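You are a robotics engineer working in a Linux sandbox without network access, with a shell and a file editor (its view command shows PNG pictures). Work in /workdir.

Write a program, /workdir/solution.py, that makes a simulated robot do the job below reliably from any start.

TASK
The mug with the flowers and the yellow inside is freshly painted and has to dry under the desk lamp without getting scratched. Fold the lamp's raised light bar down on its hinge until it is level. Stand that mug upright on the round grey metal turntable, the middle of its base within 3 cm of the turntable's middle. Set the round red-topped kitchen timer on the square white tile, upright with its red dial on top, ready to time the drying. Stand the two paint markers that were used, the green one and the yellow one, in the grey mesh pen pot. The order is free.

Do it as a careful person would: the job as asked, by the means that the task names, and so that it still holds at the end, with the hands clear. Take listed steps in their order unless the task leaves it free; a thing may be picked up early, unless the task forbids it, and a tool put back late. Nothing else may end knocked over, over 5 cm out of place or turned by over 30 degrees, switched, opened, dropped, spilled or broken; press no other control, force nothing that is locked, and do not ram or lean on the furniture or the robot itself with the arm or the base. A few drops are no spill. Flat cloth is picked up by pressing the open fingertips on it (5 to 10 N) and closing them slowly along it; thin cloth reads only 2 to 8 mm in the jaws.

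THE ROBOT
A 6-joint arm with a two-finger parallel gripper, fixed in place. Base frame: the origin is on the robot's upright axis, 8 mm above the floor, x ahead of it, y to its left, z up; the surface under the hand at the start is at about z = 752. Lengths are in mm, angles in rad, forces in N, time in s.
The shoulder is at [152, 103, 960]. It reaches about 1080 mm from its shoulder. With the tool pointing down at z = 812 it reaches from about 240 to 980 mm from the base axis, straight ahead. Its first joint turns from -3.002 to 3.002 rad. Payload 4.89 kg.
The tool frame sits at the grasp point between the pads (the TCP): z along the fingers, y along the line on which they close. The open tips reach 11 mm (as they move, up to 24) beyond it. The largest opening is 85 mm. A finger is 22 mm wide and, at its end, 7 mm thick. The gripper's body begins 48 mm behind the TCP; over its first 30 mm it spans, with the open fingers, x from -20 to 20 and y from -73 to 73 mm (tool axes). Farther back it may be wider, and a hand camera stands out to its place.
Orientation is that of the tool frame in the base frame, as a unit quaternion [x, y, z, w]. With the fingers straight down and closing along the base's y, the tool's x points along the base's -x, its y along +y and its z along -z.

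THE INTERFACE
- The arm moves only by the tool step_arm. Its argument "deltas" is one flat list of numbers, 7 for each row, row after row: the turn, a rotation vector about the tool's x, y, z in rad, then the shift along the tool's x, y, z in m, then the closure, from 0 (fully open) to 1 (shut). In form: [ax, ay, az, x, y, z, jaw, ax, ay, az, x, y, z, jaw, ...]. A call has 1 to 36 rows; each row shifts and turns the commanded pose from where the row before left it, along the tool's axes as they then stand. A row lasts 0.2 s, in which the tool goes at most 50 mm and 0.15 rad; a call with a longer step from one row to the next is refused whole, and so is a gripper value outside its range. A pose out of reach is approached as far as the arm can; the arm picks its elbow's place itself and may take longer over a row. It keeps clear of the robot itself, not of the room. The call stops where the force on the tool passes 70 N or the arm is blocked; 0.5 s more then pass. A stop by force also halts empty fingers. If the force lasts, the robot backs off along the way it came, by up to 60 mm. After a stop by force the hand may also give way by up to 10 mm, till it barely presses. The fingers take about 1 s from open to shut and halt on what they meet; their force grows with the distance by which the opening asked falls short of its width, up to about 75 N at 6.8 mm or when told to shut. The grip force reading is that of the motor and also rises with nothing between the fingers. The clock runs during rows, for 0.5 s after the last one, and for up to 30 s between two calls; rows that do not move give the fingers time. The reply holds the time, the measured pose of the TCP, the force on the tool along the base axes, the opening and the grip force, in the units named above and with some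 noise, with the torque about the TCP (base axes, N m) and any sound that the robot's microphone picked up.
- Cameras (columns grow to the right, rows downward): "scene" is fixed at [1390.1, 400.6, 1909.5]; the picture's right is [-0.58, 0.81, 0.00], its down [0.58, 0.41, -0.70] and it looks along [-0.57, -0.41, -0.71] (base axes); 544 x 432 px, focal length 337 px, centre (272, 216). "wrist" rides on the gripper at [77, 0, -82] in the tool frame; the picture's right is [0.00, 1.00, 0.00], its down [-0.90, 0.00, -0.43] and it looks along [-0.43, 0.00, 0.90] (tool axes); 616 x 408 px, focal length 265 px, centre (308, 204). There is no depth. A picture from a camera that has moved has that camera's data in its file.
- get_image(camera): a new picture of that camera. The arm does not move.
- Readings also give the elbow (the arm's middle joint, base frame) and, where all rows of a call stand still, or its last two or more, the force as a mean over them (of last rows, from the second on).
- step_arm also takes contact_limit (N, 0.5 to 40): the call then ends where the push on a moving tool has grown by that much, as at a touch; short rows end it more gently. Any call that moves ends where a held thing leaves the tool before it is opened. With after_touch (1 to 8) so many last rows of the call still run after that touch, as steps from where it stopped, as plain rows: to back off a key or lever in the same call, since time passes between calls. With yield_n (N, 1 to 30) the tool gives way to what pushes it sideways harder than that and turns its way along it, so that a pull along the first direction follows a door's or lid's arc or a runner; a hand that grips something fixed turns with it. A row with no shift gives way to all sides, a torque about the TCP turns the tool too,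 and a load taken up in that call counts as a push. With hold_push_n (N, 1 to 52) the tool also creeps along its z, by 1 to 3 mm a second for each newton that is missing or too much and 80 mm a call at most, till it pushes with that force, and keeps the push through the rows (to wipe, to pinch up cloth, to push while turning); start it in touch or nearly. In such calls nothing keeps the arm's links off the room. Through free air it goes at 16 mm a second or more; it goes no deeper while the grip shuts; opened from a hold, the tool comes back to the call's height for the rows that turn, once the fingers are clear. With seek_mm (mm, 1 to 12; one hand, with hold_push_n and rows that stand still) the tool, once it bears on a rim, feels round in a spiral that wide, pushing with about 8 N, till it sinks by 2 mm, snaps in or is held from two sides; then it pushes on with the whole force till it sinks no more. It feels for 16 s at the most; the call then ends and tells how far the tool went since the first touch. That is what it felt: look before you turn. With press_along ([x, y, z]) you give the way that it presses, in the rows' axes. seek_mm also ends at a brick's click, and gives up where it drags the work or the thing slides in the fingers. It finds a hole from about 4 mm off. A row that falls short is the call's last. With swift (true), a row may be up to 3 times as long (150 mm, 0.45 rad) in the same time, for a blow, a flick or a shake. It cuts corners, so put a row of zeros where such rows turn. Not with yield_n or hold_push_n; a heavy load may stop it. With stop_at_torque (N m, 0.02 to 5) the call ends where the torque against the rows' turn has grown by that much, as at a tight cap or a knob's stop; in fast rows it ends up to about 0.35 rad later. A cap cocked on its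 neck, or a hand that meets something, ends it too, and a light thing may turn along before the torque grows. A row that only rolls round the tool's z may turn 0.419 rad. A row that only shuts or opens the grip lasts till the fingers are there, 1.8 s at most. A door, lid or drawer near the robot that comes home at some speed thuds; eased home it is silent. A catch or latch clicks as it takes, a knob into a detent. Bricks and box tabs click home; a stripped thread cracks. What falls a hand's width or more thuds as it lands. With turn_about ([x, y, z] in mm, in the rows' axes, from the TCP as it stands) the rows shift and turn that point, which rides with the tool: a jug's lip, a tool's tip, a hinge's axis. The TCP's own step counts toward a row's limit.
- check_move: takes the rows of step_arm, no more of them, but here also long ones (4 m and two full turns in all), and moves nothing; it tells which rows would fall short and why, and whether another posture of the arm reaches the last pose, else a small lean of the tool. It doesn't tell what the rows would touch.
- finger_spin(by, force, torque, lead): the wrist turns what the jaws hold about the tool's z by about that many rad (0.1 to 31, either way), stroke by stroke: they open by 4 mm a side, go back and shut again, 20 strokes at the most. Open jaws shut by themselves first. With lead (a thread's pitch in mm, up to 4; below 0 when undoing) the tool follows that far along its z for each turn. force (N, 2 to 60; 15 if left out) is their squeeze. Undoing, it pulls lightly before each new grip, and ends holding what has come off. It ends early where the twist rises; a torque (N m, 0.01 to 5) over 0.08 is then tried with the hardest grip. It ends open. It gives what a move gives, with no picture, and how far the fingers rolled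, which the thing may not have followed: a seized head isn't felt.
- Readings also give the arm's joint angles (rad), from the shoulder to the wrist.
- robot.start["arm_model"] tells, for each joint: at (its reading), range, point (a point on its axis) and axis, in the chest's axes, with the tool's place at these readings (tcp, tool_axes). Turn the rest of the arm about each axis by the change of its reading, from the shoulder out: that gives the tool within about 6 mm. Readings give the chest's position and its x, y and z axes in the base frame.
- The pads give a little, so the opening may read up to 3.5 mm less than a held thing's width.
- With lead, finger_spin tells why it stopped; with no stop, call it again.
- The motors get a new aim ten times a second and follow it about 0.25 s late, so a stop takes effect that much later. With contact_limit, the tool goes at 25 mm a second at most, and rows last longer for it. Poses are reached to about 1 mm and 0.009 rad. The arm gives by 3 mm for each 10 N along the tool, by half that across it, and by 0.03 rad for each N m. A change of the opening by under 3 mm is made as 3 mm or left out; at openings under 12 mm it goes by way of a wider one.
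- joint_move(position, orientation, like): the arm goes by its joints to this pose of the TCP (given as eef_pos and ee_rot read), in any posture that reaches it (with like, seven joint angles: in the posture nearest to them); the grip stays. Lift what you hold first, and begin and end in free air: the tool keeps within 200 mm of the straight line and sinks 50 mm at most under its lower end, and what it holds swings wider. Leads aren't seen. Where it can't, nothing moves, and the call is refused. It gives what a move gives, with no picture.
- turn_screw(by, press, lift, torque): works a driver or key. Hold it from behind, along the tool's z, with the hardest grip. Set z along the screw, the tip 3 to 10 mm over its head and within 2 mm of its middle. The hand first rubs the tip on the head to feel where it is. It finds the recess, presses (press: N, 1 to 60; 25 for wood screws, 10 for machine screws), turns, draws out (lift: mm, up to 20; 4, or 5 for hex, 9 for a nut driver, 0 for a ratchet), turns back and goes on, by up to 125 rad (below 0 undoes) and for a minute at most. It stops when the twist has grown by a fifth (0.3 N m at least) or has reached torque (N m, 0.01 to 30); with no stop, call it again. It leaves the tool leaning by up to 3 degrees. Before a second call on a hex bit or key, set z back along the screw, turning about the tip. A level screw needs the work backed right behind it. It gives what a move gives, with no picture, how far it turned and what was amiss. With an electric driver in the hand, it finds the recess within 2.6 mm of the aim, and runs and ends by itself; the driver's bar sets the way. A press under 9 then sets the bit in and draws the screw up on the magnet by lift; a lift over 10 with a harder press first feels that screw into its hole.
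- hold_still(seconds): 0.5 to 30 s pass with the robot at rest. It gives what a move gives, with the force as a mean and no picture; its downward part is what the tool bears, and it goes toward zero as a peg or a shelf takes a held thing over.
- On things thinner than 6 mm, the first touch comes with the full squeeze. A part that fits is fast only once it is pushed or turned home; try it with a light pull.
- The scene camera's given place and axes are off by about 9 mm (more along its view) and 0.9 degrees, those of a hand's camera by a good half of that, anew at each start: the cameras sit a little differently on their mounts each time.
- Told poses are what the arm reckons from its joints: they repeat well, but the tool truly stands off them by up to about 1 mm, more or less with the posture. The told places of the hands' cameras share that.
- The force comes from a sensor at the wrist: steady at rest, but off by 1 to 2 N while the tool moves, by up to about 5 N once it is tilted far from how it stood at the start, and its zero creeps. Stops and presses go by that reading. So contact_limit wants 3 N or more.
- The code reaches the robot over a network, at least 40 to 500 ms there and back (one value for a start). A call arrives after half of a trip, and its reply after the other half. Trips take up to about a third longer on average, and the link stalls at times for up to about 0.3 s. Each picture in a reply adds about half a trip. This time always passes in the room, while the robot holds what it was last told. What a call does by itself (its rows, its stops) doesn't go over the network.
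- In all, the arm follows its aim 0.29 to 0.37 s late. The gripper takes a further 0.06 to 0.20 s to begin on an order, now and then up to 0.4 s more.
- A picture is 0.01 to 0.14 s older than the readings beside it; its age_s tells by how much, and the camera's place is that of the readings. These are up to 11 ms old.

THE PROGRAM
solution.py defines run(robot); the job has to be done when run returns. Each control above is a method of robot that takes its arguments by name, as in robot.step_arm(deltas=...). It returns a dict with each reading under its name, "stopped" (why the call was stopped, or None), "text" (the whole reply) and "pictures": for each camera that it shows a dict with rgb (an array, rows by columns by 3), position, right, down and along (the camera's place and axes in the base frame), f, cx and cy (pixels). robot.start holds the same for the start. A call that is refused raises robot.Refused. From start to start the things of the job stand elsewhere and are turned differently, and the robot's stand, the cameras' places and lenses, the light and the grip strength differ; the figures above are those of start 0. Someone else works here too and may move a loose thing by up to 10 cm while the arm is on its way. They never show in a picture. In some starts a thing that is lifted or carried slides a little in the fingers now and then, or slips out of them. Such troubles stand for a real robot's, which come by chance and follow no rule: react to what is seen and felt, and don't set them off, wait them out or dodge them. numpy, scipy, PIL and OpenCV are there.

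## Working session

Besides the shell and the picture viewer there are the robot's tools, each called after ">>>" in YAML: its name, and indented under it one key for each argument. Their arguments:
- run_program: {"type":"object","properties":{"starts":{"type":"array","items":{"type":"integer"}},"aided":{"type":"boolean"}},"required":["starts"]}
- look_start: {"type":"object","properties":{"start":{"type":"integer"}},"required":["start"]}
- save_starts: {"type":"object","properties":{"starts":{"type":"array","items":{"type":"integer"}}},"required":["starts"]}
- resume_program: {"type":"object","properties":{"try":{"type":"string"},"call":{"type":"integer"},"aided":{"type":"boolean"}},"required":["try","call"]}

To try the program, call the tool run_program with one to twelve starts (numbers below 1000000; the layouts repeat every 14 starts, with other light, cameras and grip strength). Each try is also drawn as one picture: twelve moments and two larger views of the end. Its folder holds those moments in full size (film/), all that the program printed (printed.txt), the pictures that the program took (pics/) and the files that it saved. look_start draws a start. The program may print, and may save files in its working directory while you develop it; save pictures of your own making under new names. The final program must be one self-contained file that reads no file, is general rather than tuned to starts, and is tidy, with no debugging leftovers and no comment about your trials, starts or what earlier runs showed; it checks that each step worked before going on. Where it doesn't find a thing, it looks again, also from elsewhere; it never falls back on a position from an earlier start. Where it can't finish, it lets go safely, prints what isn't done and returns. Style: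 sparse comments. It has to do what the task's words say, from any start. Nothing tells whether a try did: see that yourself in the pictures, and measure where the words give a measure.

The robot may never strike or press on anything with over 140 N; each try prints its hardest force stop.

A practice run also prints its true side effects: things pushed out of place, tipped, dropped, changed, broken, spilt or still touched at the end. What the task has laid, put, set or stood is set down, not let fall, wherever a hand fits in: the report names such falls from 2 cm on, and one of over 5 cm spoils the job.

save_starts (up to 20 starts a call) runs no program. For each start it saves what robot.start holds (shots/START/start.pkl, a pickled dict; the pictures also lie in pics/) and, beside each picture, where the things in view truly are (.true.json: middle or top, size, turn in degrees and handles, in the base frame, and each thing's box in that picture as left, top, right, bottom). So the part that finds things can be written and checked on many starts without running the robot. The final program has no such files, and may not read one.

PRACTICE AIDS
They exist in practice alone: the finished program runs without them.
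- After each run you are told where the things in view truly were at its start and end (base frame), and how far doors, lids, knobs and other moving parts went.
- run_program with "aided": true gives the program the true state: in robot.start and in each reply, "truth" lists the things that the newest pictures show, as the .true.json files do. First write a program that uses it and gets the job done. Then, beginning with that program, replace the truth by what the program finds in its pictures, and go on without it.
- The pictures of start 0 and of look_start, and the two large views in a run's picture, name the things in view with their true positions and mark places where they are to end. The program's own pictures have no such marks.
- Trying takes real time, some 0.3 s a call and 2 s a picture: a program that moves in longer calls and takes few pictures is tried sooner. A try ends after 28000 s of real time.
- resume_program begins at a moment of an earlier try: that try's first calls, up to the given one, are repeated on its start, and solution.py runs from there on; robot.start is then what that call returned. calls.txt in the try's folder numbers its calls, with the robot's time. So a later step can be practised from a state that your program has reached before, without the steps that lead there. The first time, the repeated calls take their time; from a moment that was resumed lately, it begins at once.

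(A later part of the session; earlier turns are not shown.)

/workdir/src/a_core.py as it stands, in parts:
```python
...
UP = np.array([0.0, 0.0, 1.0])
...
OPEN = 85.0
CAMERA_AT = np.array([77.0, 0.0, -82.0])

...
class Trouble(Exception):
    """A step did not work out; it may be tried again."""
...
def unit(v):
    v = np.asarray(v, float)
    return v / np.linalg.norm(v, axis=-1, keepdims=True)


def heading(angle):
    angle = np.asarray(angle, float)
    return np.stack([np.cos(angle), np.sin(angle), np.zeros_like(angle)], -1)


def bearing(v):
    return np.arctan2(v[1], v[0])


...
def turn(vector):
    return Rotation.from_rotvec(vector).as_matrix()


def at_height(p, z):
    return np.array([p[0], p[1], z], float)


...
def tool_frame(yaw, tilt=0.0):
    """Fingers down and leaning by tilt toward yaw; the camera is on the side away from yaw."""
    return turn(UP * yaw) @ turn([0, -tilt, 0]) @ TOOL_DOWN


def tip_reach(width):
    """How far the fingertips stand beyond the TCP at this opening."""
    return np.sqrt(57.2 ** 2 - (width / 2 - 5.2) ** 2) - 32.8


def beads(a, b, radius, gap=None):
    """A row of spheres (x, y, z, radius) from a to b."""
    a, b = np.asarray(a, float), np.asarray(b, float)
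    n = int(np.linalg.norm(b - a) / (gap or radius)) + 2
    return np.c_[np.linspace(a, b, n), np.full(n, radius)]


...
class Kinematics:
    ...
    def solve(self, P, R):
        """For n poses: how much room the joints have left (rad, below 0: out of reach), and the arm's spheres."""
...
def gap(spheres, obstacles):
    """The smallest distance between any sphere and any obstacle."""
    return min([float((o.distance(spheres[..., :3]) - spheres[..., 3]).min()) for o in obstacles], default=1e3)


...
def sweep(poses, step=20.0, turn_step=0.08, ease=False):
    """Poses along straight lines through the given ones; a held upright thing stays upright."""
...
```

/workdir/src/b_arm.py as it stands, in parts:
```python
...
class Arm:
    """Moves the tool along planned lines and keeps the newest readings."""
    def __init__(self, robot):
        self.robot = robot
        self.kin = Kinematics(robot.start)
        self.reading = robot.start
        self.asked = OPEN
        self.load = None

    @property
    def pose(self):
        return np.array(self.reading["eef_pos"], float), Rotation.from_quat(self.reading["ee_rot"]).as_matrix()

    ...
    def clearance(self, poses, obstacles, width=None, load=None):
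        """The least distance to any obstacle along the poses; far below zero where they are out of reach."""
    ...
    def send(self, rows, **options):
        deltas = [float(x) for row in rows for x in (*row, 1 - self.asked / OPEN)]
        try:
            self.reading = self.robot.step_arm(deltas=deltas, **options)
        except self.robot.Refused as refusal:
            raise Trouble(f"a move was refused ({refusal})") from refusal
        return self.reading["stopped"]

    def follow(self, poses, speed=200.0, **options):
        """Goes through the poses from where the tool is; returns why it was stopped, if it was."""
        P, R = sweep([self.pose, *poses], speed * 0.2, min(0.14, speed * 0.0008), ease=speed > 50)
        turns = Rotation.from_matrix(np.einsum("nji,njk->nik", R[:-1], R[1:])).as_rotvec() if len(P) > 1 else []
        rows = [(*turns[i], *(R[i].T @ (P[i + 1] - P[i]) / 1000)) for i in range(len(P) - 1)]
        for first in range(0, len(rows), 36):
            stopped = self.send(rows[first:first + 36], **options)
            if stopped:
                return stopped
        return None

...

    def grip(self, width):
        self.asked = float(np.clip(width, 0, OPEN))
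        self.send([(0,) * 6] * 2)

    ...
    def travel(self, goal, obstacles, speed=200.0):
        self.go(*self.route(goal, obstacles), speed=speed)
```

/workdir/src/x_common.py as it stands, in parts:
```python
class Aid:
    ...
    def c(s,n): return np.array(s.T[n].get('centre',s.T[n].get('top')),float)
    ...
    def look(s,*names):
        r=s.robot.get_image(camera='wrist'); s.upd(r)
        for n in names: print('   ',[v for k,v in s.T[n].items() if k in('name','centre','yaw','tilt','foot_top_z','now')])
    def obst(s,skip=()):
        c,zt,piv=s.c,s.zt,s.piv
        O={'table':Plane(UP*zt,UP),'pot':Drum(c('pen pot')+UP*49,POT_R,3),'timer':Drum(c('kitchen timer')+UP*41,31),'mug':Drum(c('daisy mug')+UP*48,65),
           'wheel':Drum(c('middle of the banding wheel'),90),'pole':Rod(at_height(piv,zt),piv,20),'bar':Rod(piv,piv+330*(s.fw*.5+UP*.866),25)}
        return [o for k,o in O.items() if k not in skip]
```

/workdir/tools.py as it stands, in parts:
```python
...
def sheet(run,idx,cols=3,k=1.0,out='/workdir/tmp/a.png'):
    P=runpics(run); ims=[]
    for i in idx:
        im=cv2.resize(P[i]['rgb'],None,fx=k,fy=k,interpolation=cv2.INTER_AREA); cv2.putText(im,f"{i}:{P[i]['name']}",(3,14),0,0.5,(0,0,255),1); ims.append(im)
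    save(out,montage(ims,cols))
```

>>> run_program:
  starts: [0]
  aided: true

```text
start 0: the program crashed; ended at 58 s after 50 calls; force stops 0; side effects: none; picture: runs/007_start0/film.png
truly, at the start (base frame, mm): light bar of the lamp middle [792.0, -369.0, 1280.0], turned to 60.0 degrees (shut 0.0, open 60.0); daisy mug middle [924.0, 400.0, 800.0], turned -135.0 degrees; middle of the banding wheel top [904.0, 141.0, 814.0], turned -135.0 degrees; kitchen timer middle [660.0, -301.0, 769.0], turned -103.0 degrees; test tile middle [743.0, 37.0, 755.0], turned 32.0 degrees; new green paint marker middle [542.0, 82.0, 758.0], turned -135.0 degrees; pen pot middle [464.0, -149.0, 801.0], turned 88.0 degrees; yellow paint marker middle [627.0, 166.0, 758.0], turned -135.0 degrees
truly, at the end (base frame, mm): light bar of the lamp middle [852.0, -310.0, 1137.0], turned to -0.0 degrees (shut 0.0, open 60.0); daisy mug middle [924.0, 400.0, 800.0], turned -135.0 degrees; middle of the banding wheel top [904.0, 141.0, 814.0], turned -135.0 degrees; kitchen timer middle [660.0, -301.0, 769.0], turned -103.0 degrees; test tile middle [743.0, 37.0, 755.0], turned 32.0 degrees; new green paint marker middle [542.0, 82.0, 758.0], turned -135.0 degrees; pen pot middle [464.0, -149.0, 801.0], turned 88.0 degrees; yellow paint marker middle [627.0, 166.0, 758.0], turned -135.0 degrees; bar lamp middle [734.0, -426.0, 951.0], turned -135.0 degrees; dial middle [660.0, -301.0, 800.0], turned to 0.0 degrees (shut 0.0, open 355.0); sky blue paint marker middle [802.0, -204.0, 758.0], turned 16.0 degrees; salmon paint marker middle [914.0, -214.0, 758.0], turned -52.0 degrees; dark blue paint marker middle [903.0, -313.0, 758.0], turned 146.0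 degrees; bar lamp plug middle [1039.0, -481.0, 922.0], turned -135.0 degrees; cap of the dark blue marker middle [934.0, -268.0, 758.0], turned 146.0 degrees; orange paint marker middle [922.0, -152.0, 758.0], turned 129.0 degrees
truly, parts that move: light bar of the lamp turns from 0 (shut) to 60 (open) degrees: 60 at the start, -0 to 60 on the way, -0 at the end; dial turns from 0 (shut) to 355 (open) degrees: 0 at the start, 0 to 0 on the way, 0 at the end
26 0.24 0.4 ] None
     now 49.9 pivot [ 1.4 -0.   0. ] [0.7, -0.71, 0.0]
bar 44 w 11.3 F [-1.7 -6.6  4.7] T [0.04 0.36 0.41] None
   still w 10.8 F [-2.2 -6.8  4.2] T [-0.34  0.31  0.53] None
     now 44.3 pivot [ 1.4 -0.   0. ] [0.7, -0.71, 0.0]
bar 37 w 10.8 F [ 0.2 -6.3  6.7] T [0.02 0.18 0.52] None
   still w 10.8 F [ 0.6 -6.   6.5] T [-0.01  0.08  0.5 ] None
     now 37.2 pivot [ 1.4 -0.   0. ] [0.7, -0.71, 0.0]
bar 30 w 10.8 F [ 0.7 -7.9  6. ] T [-0.25  0.19  0.49] None
   still w 10.8 F [ 0.5 -7.6  5.6] T [-0.4   0.18  0.53] None
     now 29.7 pivot [0.7 0.7 0. ] [0.7, -0.71, 0.0]
bar 20 w 10.8 F [ 1.2 -4.9  6.1] T [-0.11 -0.06  0.62] None
   still w 10.8 F [ 1.  -5.   5.7] T [-0.25 -0.05  0.62] None
     now 19.2 pivot [-0.7  0.7  0. ] [0.7, -0.71, 0.0]
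bar 10 w 10.8 F [ 1.  -4.9  4.5] T [-0.37 -0.02  0.73] None
   still w 10.8 F [ 0.3 -5.6  4.2] T [-0.42 -0.1   0.79] None
     now 9.9 pivot [0.7 0.7 0. ] [0.7, -0.71, 0.0]
bar 5 w 10.8 F [ 0.5 -5.6  4.6] T [ 0.2  -0.06  0.76] None
   still w 10.8 F [ 0.2 -5.2  4. ] T [ 0.09 -0.11  0.87] None
     now 4.5 pivot [0. 0. 0.] [0.7, -0.72, 0.0]
bar 2 w 10.8 F [ 0.5 -3.   4.7] T [-0.24 -0.13  0.79] None
   still w 10.8 F [ 0.1 -3.1  4. ] T [-0.   -0.04  0.79] None
     now 1.6 pivot [0. 0. 0.] [0.7, -0.71, 0.0]
bar 0 w 10.8 F [ 1.4 -5.8  6. ] T [-0.07 -0.25  0.7 ] None
   still w 10.8 F [ 1.9 -4.3  6.7] T [ 0.27 -0.18  0.71] None
     now -0.0 pivot [0. 0. 0.] [0.7, -0.71, 0.0]
bar -1 w 10.8 F [ 5.6 -1.9 12. ] T [0.18 0.47 0.65] None
   still w 10.8 F [ 5.2 -2.9 12.3] T [0.26 0.47 0.68] None
     now -0.0 pivot [ 1.4 -0.   0. ] [0.7, -0.71, 0.0]
bar -2 w 11.3 F [ 9.5  1.1 25. ] T [-0.02  1.02  0.68] None
   still w 11.3 F [ 9.4  0.9 24.4] T [-0.01  1.07  0.72] None
     now -0.0 pivot [ 1.4 -0.   0. ] [0.7, -0.71, 0.0]
     now -0.0 pivot [ 1.4 -0.   0. ] [0.7, -0.71, 0.0]
Traceback (most recent call last):
  File "solution.py", line 363, in run
    arm.grip(40); look(); arm.shift(-ax*80); look()
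                          ~~~~~~~~~^^^^^^^^
  File "solution.py", line 291, in shift
    self.go((p + by, R), speed=speed)
    ~~~~~~~^^^^^^^^^^^^^^^^^^^^^^^^^^
  File "solution.py", line 287, in go
    raise Trouble("the arm fell short of its aim")
<run_path>.Trouble: the arm fell short of its aim
```

```bash
cd /workdir; cut -c1-190 runs/007_start0/printed.txt | head -12
```

```text
at bar w 40.3 F [-3.4 -5.8 -0.1] T [0.09 0.09 0.45] None
     now 60.0 pivot [0. 0. 0.] [0.7, -0.71, 0.0]
gripped w 10.8 F [-2.9 -5.6  0.1] T [0.04 0.07 0.64] None
     now 60.0 pivot [0. 0. 0.] [0.7, -0.71, 0.0]
bar 57 w 10.8 F [-4.1 -4.   4.2] T [0.24 0.34 0.51] None
   still w 10.8 F [-4.3 -4.8  3.9] T [0.39 0.32 0.59] None
     now 57.5 pivot [ 1.4 -0.   0. ] [0.7, -0.71, 0.0]
bar 54 w 10.8 F [-4.1 -5.1  3.7] T [0.14 0.37 0.52] None
   still w 10.8 F [-3.9 -5.   3.1] T [0.09 0.35 0.43] None
     now 54.2 pivot [0.7 0.7 0. ] [0.7, -0.71, 0.0]
bar 50 w 11.3 F [-2.9 -3.7  4.4] T [0.36 0.36 0.3 ] None
   still w 10.8 F [-1.8 -3.2  5.3] T [0.26 0.24 0.4 ] None
```

```bash
cd /workdir; tail -6 runs/007_start0/calls.txt; cat > src/x_exp5.py <<'E'

def run(robot):
    arm=Arm(robot); print(robot.start['text'])
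    ax=unit([0.7,-0.71,0])
    arm.grip(40); print(arm.reading['text'])
    p,R=arm.pose
    arm.follow([(p-ax*80,R)],100); print(p-ax*80, arm.reading['text'])
    for i in range(4):
        arm.send([(0,)*6]); print(arm.pose[0], arm.reading['ee_rot'])
    for i in range(10):
        arm.send([(0,0,0,0.0003,0,0)]); print(arm.pose[0], arm.reading['ee_rot'])
E
cat src/a_core.py src/b_arm.py src/x_exp5.py > solution.py
```

```text
45 52.3 s step_arm
46 53.5 s step_arm
47 53.6 s get_image
48 56.2 s step_arm
49 56.3 s get_image
50 58.3 s step_arm
```

>>> resume_program:
  try: "007_start0"
  call: 46

```text
start 0: the program ran to its end; ended at 71 s after 16 calls; force stops 0; side effects: none; picture: runs/008_start0/film.png
truly, at the start (base frame, mm): light bar of the lamp middle [792.0, -369.0, 1280.0], turned to 60.0 degrees (shut 0.0, open 60.0); daisy mug middle [924.0, 400.0, 800.0], turned -135.0 degrees; middle of the banding wheel top [904.0, 141.0, 814.0], turned -135.0 degrees; kitchen timer middle [660.0, -301.0, 769.0], turned -103.0 degrees; test tile middle [743.0, 37.0, 755.0], turned 32.0 degrees; new green paint marker middle [542.0, 82.0, 758.0], turned -135.0 degrees; pen pot middle [464.0, -149.0, 801.0], turned 88.0 degrees; yellow paint marker middle [627.0, 166.0, 758.0], turned -135.0 degrees
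truly, at the end (base frame, mm): light bar of the lamp middle [852.0, -310.0, 1137.0], turned to -0.0 degrees (shut 0.0, open 60.0); daisy mug middle [924.0, 400.0, 800.0], turned -135.0 degrees; middle of the banding wheel top [904.0, 141.0, 814.0], turned -135.0 degrees; kitchen timer middle [660.0, -301.0, 769.0], turned -103.0 degrees; test tile middle [743.0, 37.0, 755.0], turned 32.0 degrees; new green paint marker middle [542.0, 82.0, 758.0], turned -135.0 degrees; pen pot middle [464.0, -149.0, 801.0], turned 88.0 degrees; yellow paint marker middle [627.0, 166.0, 758.0], turned -135.0 degrees; bar lamp middle [734.0, -426.0, 951.0], turned -135.0 degrees; dial middle [660.0, -301.0, 800.0], turned to 0.0 degrees (shut 0.0, open 355.0); sky blue paint marker middle [802.0, -204.0, 758.0], turned 16.0 degrees; dark blue paint marker middle [903.0, -313.0, 758.0], turned 146.0 degrees; salmon paint marker middle [914.0, -214.0, 758.0], turned -52.0 degrees; bar lamp plug middle [1039.0, -481.0, 922.0], turned -135.0 degrees; cap of the dark blue marker middle [934.0, -268.0, 758.0], turned 146.0 degrees; orange paint marker middle [922.0, -152.0, 758.0], turned 129.0 degrees
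truly, parts that move: light bar of the lamp turns from 0 (shut) to 60 (open) degrees: 60 at the start, -0 to 60 on the way, -0 at the end; dial turns from 0 (shut) to 355 (open) degrees: 0 at the start, 0 to 0 on the way, 0 at the end
t: 53.5
eef_pos: [855.7, -293.8, 1137.2]
ee_rot: [0.272, -0.651, 0.657, -0.266]
contact_force: [7.3, 6.0, 24.4]
mean force: [7.87, 5.86, 25.03]
torque: [0.74, -0.77, 0.72]
grip_width: 11.3
grasp_force: 74.8
joint angles: [-0.405, 0.789, 0.0, 1.388, 3.752, 1.957, -1.585]
elbow: [339.9, -112.0, 1259.2]
joints allow a turn about the tool's z of: [4.538, -1.396]
chest position: [-0.1, 0.3, 960.0]
chest axes: [[1.0, 0.0, 0.0002], [0.0, 1.0, -0.0004], [-0.0002, 0.0004, 1.0]]
t: 55.9
eef_pos: [855.7, -293.8, 1137.3]
ee_rot: [0.27, -0.653, 0.655, -0.267]
contact_force: [-6.7, 1.2, 0.2]
mean force: [-6.53, 1.2, 0.46]
torque: [0.16, 0.02, 0.52]
grip_width: 40.1
grasp_force: 0.1
joint angles: [-0.405, 0.787, 0.0, 1.389, 3.751, 1.957, -1.576]
elbow: [340.0, -112.1, 1260.0]
joints allow a turn about the tool's z of: [4.538, -1.396]
chest position: [0.1, -0.0, 960.0]
chest axes: [[1.0, 0.0, 0.0], [0.0, 1.0, 0.0], [0.0, 0.0, 1.0]]
[ 799.53406538 -236.83169488 1137.3       ] t: 57.8
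eef_pos: [797.3, -239.8, 1125.7]
ee_rot: [0.282, -0.65, 0.661, -0.249]
contact_force: [-6.2, 1.3, -0.1]
torque: [0.14, -0.03, 0.49]
grip_width: 40.1
grasp_force: 0.0
joint angles: [-0.353, 0.679, 0.0, 1.632, 3.876, 2.019, -1.618]
elbow: [313.1, -85.1, 1291.1]
joints allow a turn about the tool's z of: [4.538, -1.396]
chest position: [0.1, -0.0, 960.0]
chest axes: [[1.0, 0.0, 0.0], [0.0, 1.0, 0.0], [0.0, 0.0, 1.0]]
[ 797.3 -240.1 1126. ] [0.282, -0.65, 0.66, -0.249]
[ 797.3 -240.1 1125.9] [0.282, -0.65, 0.66, -0.249]
[ 797.3 -240.1 1126. ] [0.282, -0.65, 0.66, -0.249]
[ 797.3 -240.1 1126. ] [0.282, -0.65, 0.66, -0.249]
[ 797.3 -240.1 1126. ] [0.282, -0.65, 0.66, -0.249]
[ 797.3 -240.1 1126. ] [0.282, -0.65, 0.66, -0.249]
[ 796.5 -240.9 1126.2] [0.282, -0.65, 0.661, -0.249]
[ 796.5 -240.9 1126.2] [0.282, -0.65, 0.66, -0.249]
[ 796.5 -240.9 1126.2] [0.282, -0.65, 0.66, -0.249]
[ 795.5 -241.4 1126. ] [0.282, -0.65, 0.66, -0.249]
[ 795.5 -241.3 1126. ] [0.282, -0.65, 0.66, -0.249]
[ 795.5 -241.4 1126. ] [0.282, -0.65, 0.66, -0.249]
[ 795.5 -242.8 1126.1] [0.283, -0.65, 0.66, -0.249]
[ 795.5 -242.5 1126.1] [0.282, -0.65, 0.66, -0.248]
```

```bash
cd /workdir; python3 - <<'E'
s=open('src/b_arm.py').read()
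s=s.replace('''        self.load = None

    @property
    def pose''','''        self.load = None
        self.aim = self.pose

    @property
    def pose''')
a=s.index('    def follow('); b=s.index('    def grip(')
s=s[:a]+'''    def follow(self, poses, speed=200.0, trust=0.5, **options):
        """Goes through the poses; returns why it was stopped, if it was.

        Rows count from the commanded pose, which is tracked in self.aim; trust is how far the
        measured pose may correct it afterwards (0 while something holds the tool off its aim).
        """
        P, R = sweep([self.aim, *poses], speed * 0.2, min(0.14, speed * 0.001), ease=speed > 50)
        rows = [(*Rotation.from_matrix(R[i].T @ R[i + 1]).as_rotvec(), *(R[i].T @ (P[i + 1] - P[i]) / 1000))
                for i in range(len(P) - 1)]
        rows += [STILL] * (not options or not rows)
        for first in range(0, len(rows), 36):
            stopped = self.send(rows[first:first + 36], **options)
            if stopped:
                self.aim = self.pose
                return stopped
        p, Q = self.pose
        off = Rotation.from_matrix(R[-1].T @ Q).as_rotvec()
        self.aim = P[-1] + trust * (p - P[-1]), R[-1] @ turn(trust * off)
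        return None

    def go(self, *poses, speed=200.0):
        for _ in range(3):
            stopped = self.follow(poses, speed)
            if stopped:
                raise Trouble(f"the arm was stopped ({stopped})")
            if np.linalg.norm(self.pose[0] - poses[-1][0]) < 3:
                return
            poses, speed = poses[-1:], 50.0
        if np.linalg.norm(self.pose[0] - poses[-1][0]) > 8:
            raise Trouble("the arm fell short of its aim")

    def shift(self, by, speed=100.0):
        self.go((self.aim[0] + by, self.aim[1]), speed=speed)

    def feel(self, by, force=4.0, speed=15.0):
        """Moves slowly by at most this much; tells whether it touched something."""
        stopped = self.follow([(self.aim[0] + by, self.aim[1])], speed, contact_limit=force)
        if stopped and "left the tool" in stopped:
            raise Trouble("the thing slipped out of the fingers")
        return bool(stopped)

'''+s[b:]
s=s.replace("self.send([(0,) * 6] * 2)","self.send([STILL] * 2)")
s+='''
    def viewpoint(self, target, distance, obstacles, side=None, yaws=(0.0, 0.6, -0.6, 1.2, -1.2)):
        """A free pose from which the camera sees the target, as nearly from above (or from that side) as may be."""
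        ahead = bearing(target)
        options = []
        for slant, way, yaw in itertools.product(np.arange(0.1, 1.0, 0.15), (0.0, 0.7, -0.7, 1.4, -1.4), yaws):
            ray = heading(ahead + way) * np.sin(slant) - UP * np.cos(slant)
            cost = slant + 0.05 * abs(way) + 0.1 * abs(yaw - yaws[0])
            if side is not None:
                cost = abs(slant - 0.55) + abs(way - side) + 0.1 * abs(yaw - way)
            options.append((cost, ray, ahead + yaw))
        for _, ray, yaw in sorted(options, key=lambda option: option[0]):
            eye = target - ray * distance
            pose = looking(eye, target, yaw)
            sight = beads(eye, target - ray * 60, 12)
            if self.clearance([pose], obstacles, load=self.load) > 25 and gap(sight, obstacles) > 0:
                return pose
        raise Trouble("there is no place to look from")
'''
open('src/b_arm.py','w').write(s)
s=open('src/a_core.py').read()
s=s.replace("CAMERA_AT =","STILL = (0.0,) * 6\nCAMERA_AT =")
s=s.replace('''def tip_reach''','''def looking(eye, target, yaw):
    """The tool pose that puts the camera at eye, with the target in the picture above the fingers."""
    R = tool_frame(yaw)
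    ray, wanted = R @ unit([-0.23, 0.0, 0.97]), unit(target - eye)
    axis = np.cross(ray, wanted)
    R = turn(axis / max(np.linalg.norm(axis), 1e-9) * np.arctan2(np.linalg.norm(axis), ray @ wanted)) @ R
    return eye - R @ CAMERA_AT, R


def tip_reach''')
open('src/a_core.py','w').write(s)
E
cat > src/x_exp6.py <<'E'

SURVEY = [((400, -60, 560), (640, -230), -0.6), ((430, -140, 450), (520, -120), -1.5), ((580, -40, 450), (740, -120), 0.2),
          ((430, 120, 480), (560, 40), 1.2), ((640, 160, 480), (820, 160), -0.9), ((700, 360, 440), (860, 400), 1.7),
          ((640, 330, 500), (840, 330), 0.4)]
def run(robot):
    A=Aid(robot); arm=A.arm; c=A.c; zt=A.zt; T=A.T; obst=A.obst; piv,ax,fw=A.piv,A.ax,A.fw
    for eye,aim,yaw in SURVEY:
        pose=looking(np.array(eye,float)+UP*755,at_height(aim,755),yaw)
        print('survey',arm.clearance([pose],obst()),arm.kin.solve(pose[0][None],pose[1][None])[1])
        arm.travel(pose,obst(),240); A.look()
    for n,skip,h,d in (('daisy mug','mug',96,240),('middle of the banding wheel','wheel',62,280),('test tile','',6,240),('yellow paint marker','',6,220),('new green paint marker','',6,220),('pen pot','pot',98,220),('kitchen timer','timer',55,220)):
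        try:
            pose=arm.viewpoint(at_height(c(n),zt+h),d,obst()); arm.travel(pose,obst(),240); A.look()
        except Trouble as e: print(n,e)
    for along,out,up,aim in ((-60,400,60,(40,0,-60)),(40,330,170,(70,0,90)),(200,380,330,(80,0,80))):
        eye=piv+fw*along-ax*out+UP*up; tg=piv+fw*aim[0]+UP*aim[2]
        pose=looking(eye,tg,bearing(tg-eye)); print('lamp',arm.clearance([pose],obst()))
        try: arm.travel(pose,obst(),240); A.look()
        except Trouble as e: print('lamp',e)
E
cat src/a_core.py src/b_arm.py src/x_common.py src/x_exp6.py > solution.py
```

```text
(no output)
```

>>> run_program:
  starts: [2,5]
  aided: true

```text
start 2: the program ran to its end; ended at 52 s after 34 calls; force stops 0; side effects: none; picture: runs/009_start2/film.png
truly, at the start (base frame, mm): light bar of the lamp middle [788.0, -408.0, 1292.0], turned to 60.0 degrees (shut 0.0, open 60.0); daisy mug middle [980.0, 393.0, 812.0], turned -139.0 degrees; middle of the banding wheel top [930.0, 94.0, 826.0], turned -139.0 degrees; kitchen timer middle [560.0, -308.0, 781.0], turned 59.0 degrees; test tile middle [759.0, -81.0, 767.0], turned -108.0 degrees; new green paint marker middle [565.0, 57.0, 770.0], turned -139.0 degrees; pen pot middle [477.0, 34.0, 813.0], turned -137.0 degrees; yellow paint marker middle [655.0, 136.0, 770.0], turned -139.0 degrees
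truly, at the end (base frame, mm): light bar of the lamp middle [788.0, -408.0, 1292.0], turned to 60.0 degrees (shut 0.0, open 60.0); daisy mug middle [980.0, 393.0, 812.0], turned -139.0 degrees; middle of the banding wheel top [930.0, 94.0, 826.0], turned -139.0 degrees; kitchen timer middle [560.0, -308.0, 781.0], turned 59.0 degrees; test tile middle [759.0, -81.0, 767.0], turned -108.0 degrees; new green paint marker middle [565.0, 57.0, 770.0], turned -139.0 degrees; pen pot middle [477.0, 34.0, 813.0], turned -137.0 degrees; yellow paint marker middle [655.0, 136.0, 770.0], turned -139.0 degrees
truly, parts that move: light bar of the lamp turns from 0 (shut) to 60 (open) degrees: 60 at the start, 60 to 60 on the way, 60 at the end; dial turns from 0 (shut) to 355 (open) degrees: 0 at the start, 0 to 0 on the way, 0 at the end; wheel head turns from 0 (shut) to 360 (open) degrees: -0 at the start, -0 to -0 on the way, -0 at the end; lamp switch turns from -10 (shut) to 10 (open) degrees: 10 at the start, 10 to 10 on the way, 10 at the end
survey 379.32870608129406 [0.69989768]
survey 296.63531142007196 [0.65509101]
survey 283.47401474192395 [0.6841385]
survey 273.01907666186355 [0.61882199]
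survey 316.60293880148697 [0.68076401]
survey 290.035762753669 [0.65559169]
survey 365.54805482453617 [0.54016497]
lamp 266.0724513833169
lamp 189.18992214820778
lamp 227.1532774876173

start 5: the program ran to its end; ended at 58 s after 32 calls; force stops 0; side effects: none; picture: runs/009_start5/film.png
truly, at the start (base frame, mm): light bar of the lamp middle [756.0, -291.0, 1281.0], turned to 60.0 degrees (shut 0.0, open 60.0); daisy mug middle [874.0, 504.0, 801.0], turned -133.0 degrees; middle of the banding wheel top [844.0, 224.0, 815.0], turned -133.0 degrees; kitchen timer middle [582.0, -281.0, 770.0], turned -47.0 degrees; test tile middle [698.0, 144.0, 756.0], turned 153.0 degrees; new green paint marker middle [484.0, 148.0, 759.0], turned -133.0 degrees; pen pot middle [341.0, 101.0, 802.0], turned -147.0 degrees; yellow paint marker middle [566.0, 236.0, 759.0], turned -133.0 degrees
truly, at the end (base frame, mm): light bar of the lamp middle [756.0, -291.0, 1281.0], turned to 60.0 degrees (shut 0.0, open 60.0); daisy mug middle [874.0, 504.0, 801.0], turned -133.0 degrees; middle of the banding wheel top [844.0, 224.0, 815.0], turned -133.0 degrees; kitchen timer middle [582.0, -281.0, 770.0], turned -47.0 degrees; test tile middle [698.0, 144.0, 756.0], turned 153.0 degrees; new green paint marker middle [484.0, 148.0, 759.0], turned -133.0 degrees; pen pot middle [341.0, 101.0, 802.0], turned -147.0 degrees; yellow paint marker middle [566.0, 236.0, 759.0], turned -133.0 degrees
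truly, parts that move: light bar of the lamp turns from 0 (shut) to 60 (open) degrees: 60 at the start, 60 to 60 on the way, 60 at the end; dial turns from 0 (shut) to 355 (open) degrees: 0 at the start, 0 to 0 on the way, 0 at the end; lamp switch turns from -10 (shut) to 10 (open) degrees: 10 at the start, 10 to 10 on the way, 10 at the end; wheel head turns from 0 (shut) to 360 (open) degrees: -0 at the start, -0 to -0 on the way, -0 at the end
survey 288.6124055747574 [0.69989725]
survey 205.5453271521044 [0.65509266]
survey 190.93481402660686 [0.68413406]
survey 276.1594313586819 [0.61881387]
survey 224.88837691619688 [0.68076996]
survey 267.63626492519444 [0.65557553]
survey 342.43723864225717 [0.53861036]
lamp -1000.0
lamp there is no free way
lamp 189.18992214820773
lamp 227.1532774876174
```

```bash
cd /workdir; python3 -c "
from tools import *
sheet('009_start2',range(1,17),4,0.75)"
```

```text
(no output)
```

View /workdir/tmp/a.png

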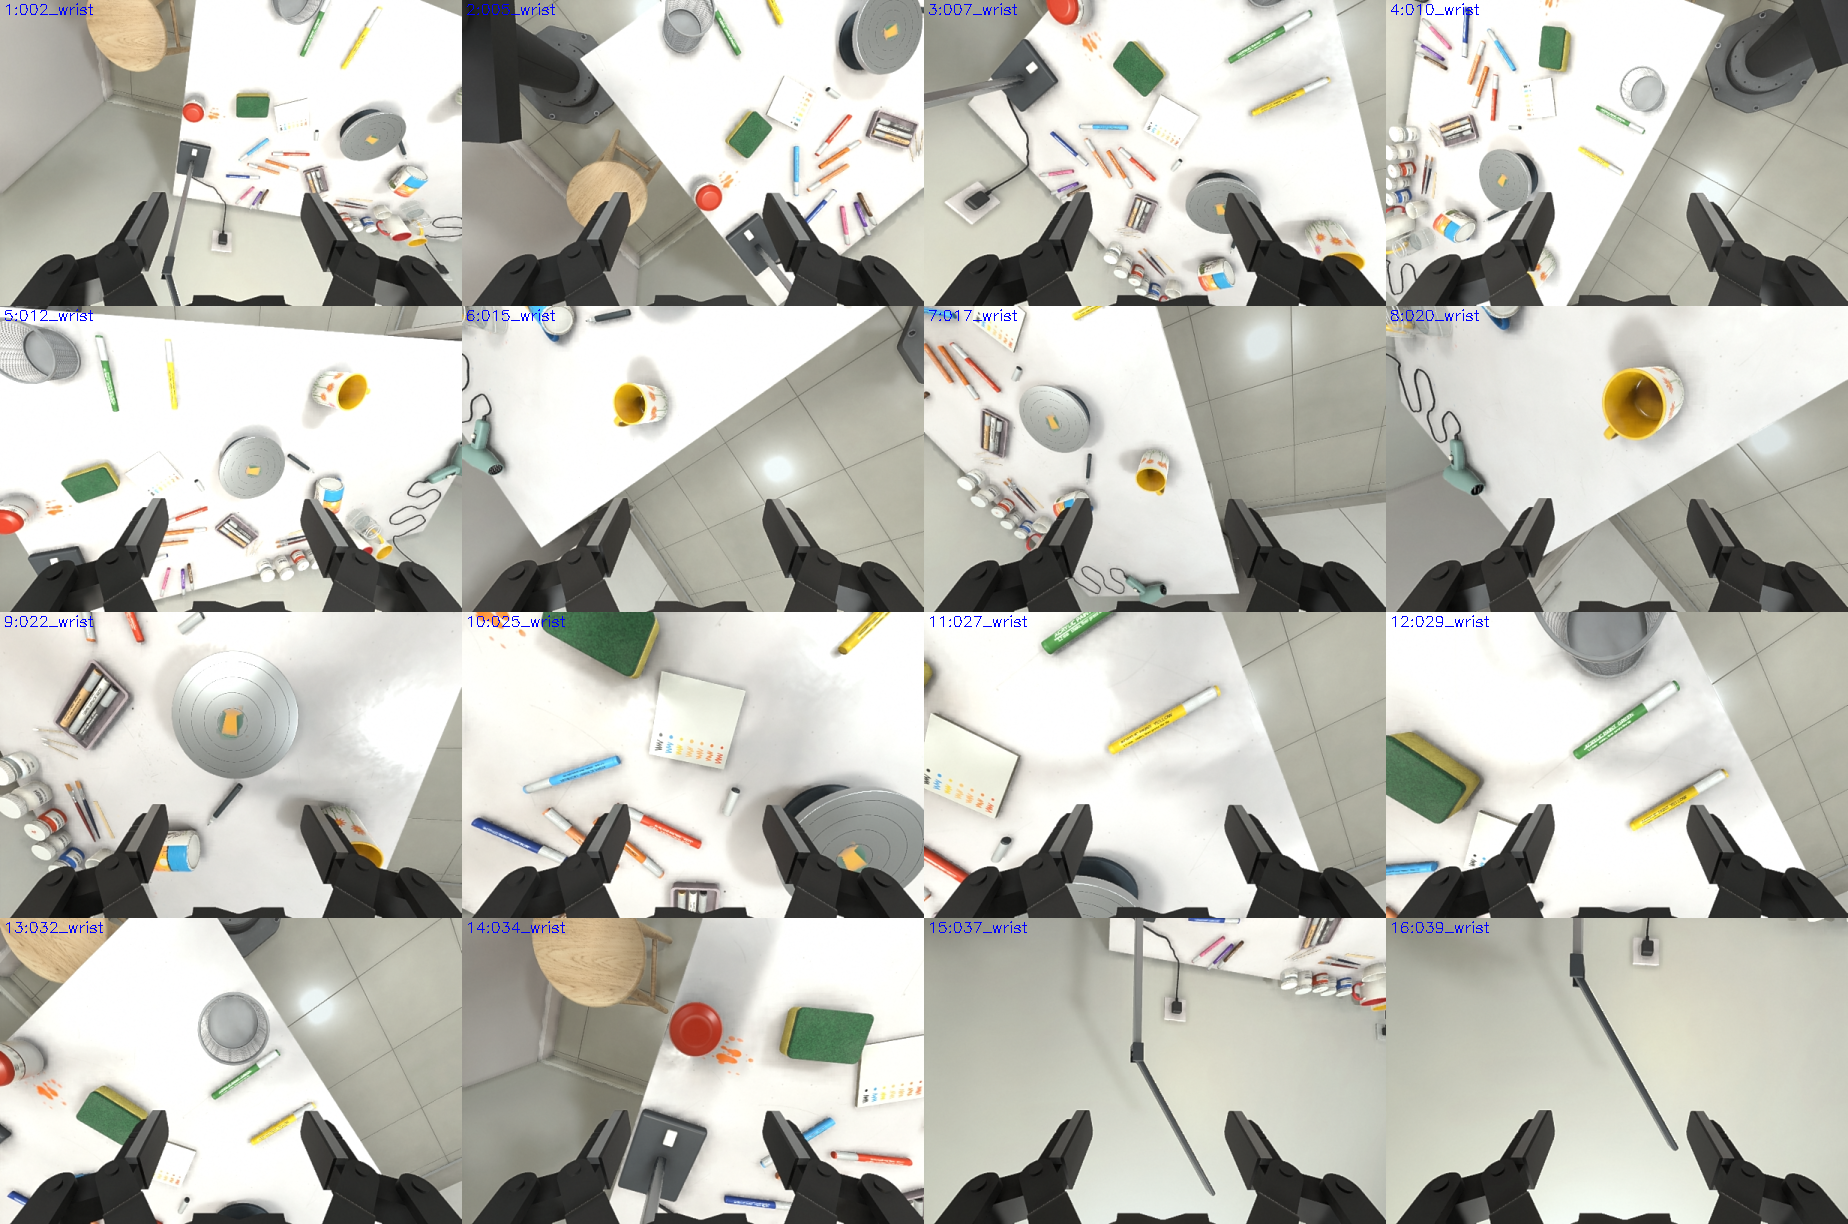

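```bash
cd /workdir; sed -i "/print('survey'/d; s/; print('lamp',arm.clearance(\[pose\],obst()))//; s/((-60,400,60,(40,0,-60))/((20,360,60,(40,0,-60))/" src/x_exp6.py; cat src/a_core.py src/b_arm.py src/x_common.py src/x_exp6.py > solution.py
```

```text
(no output)
```

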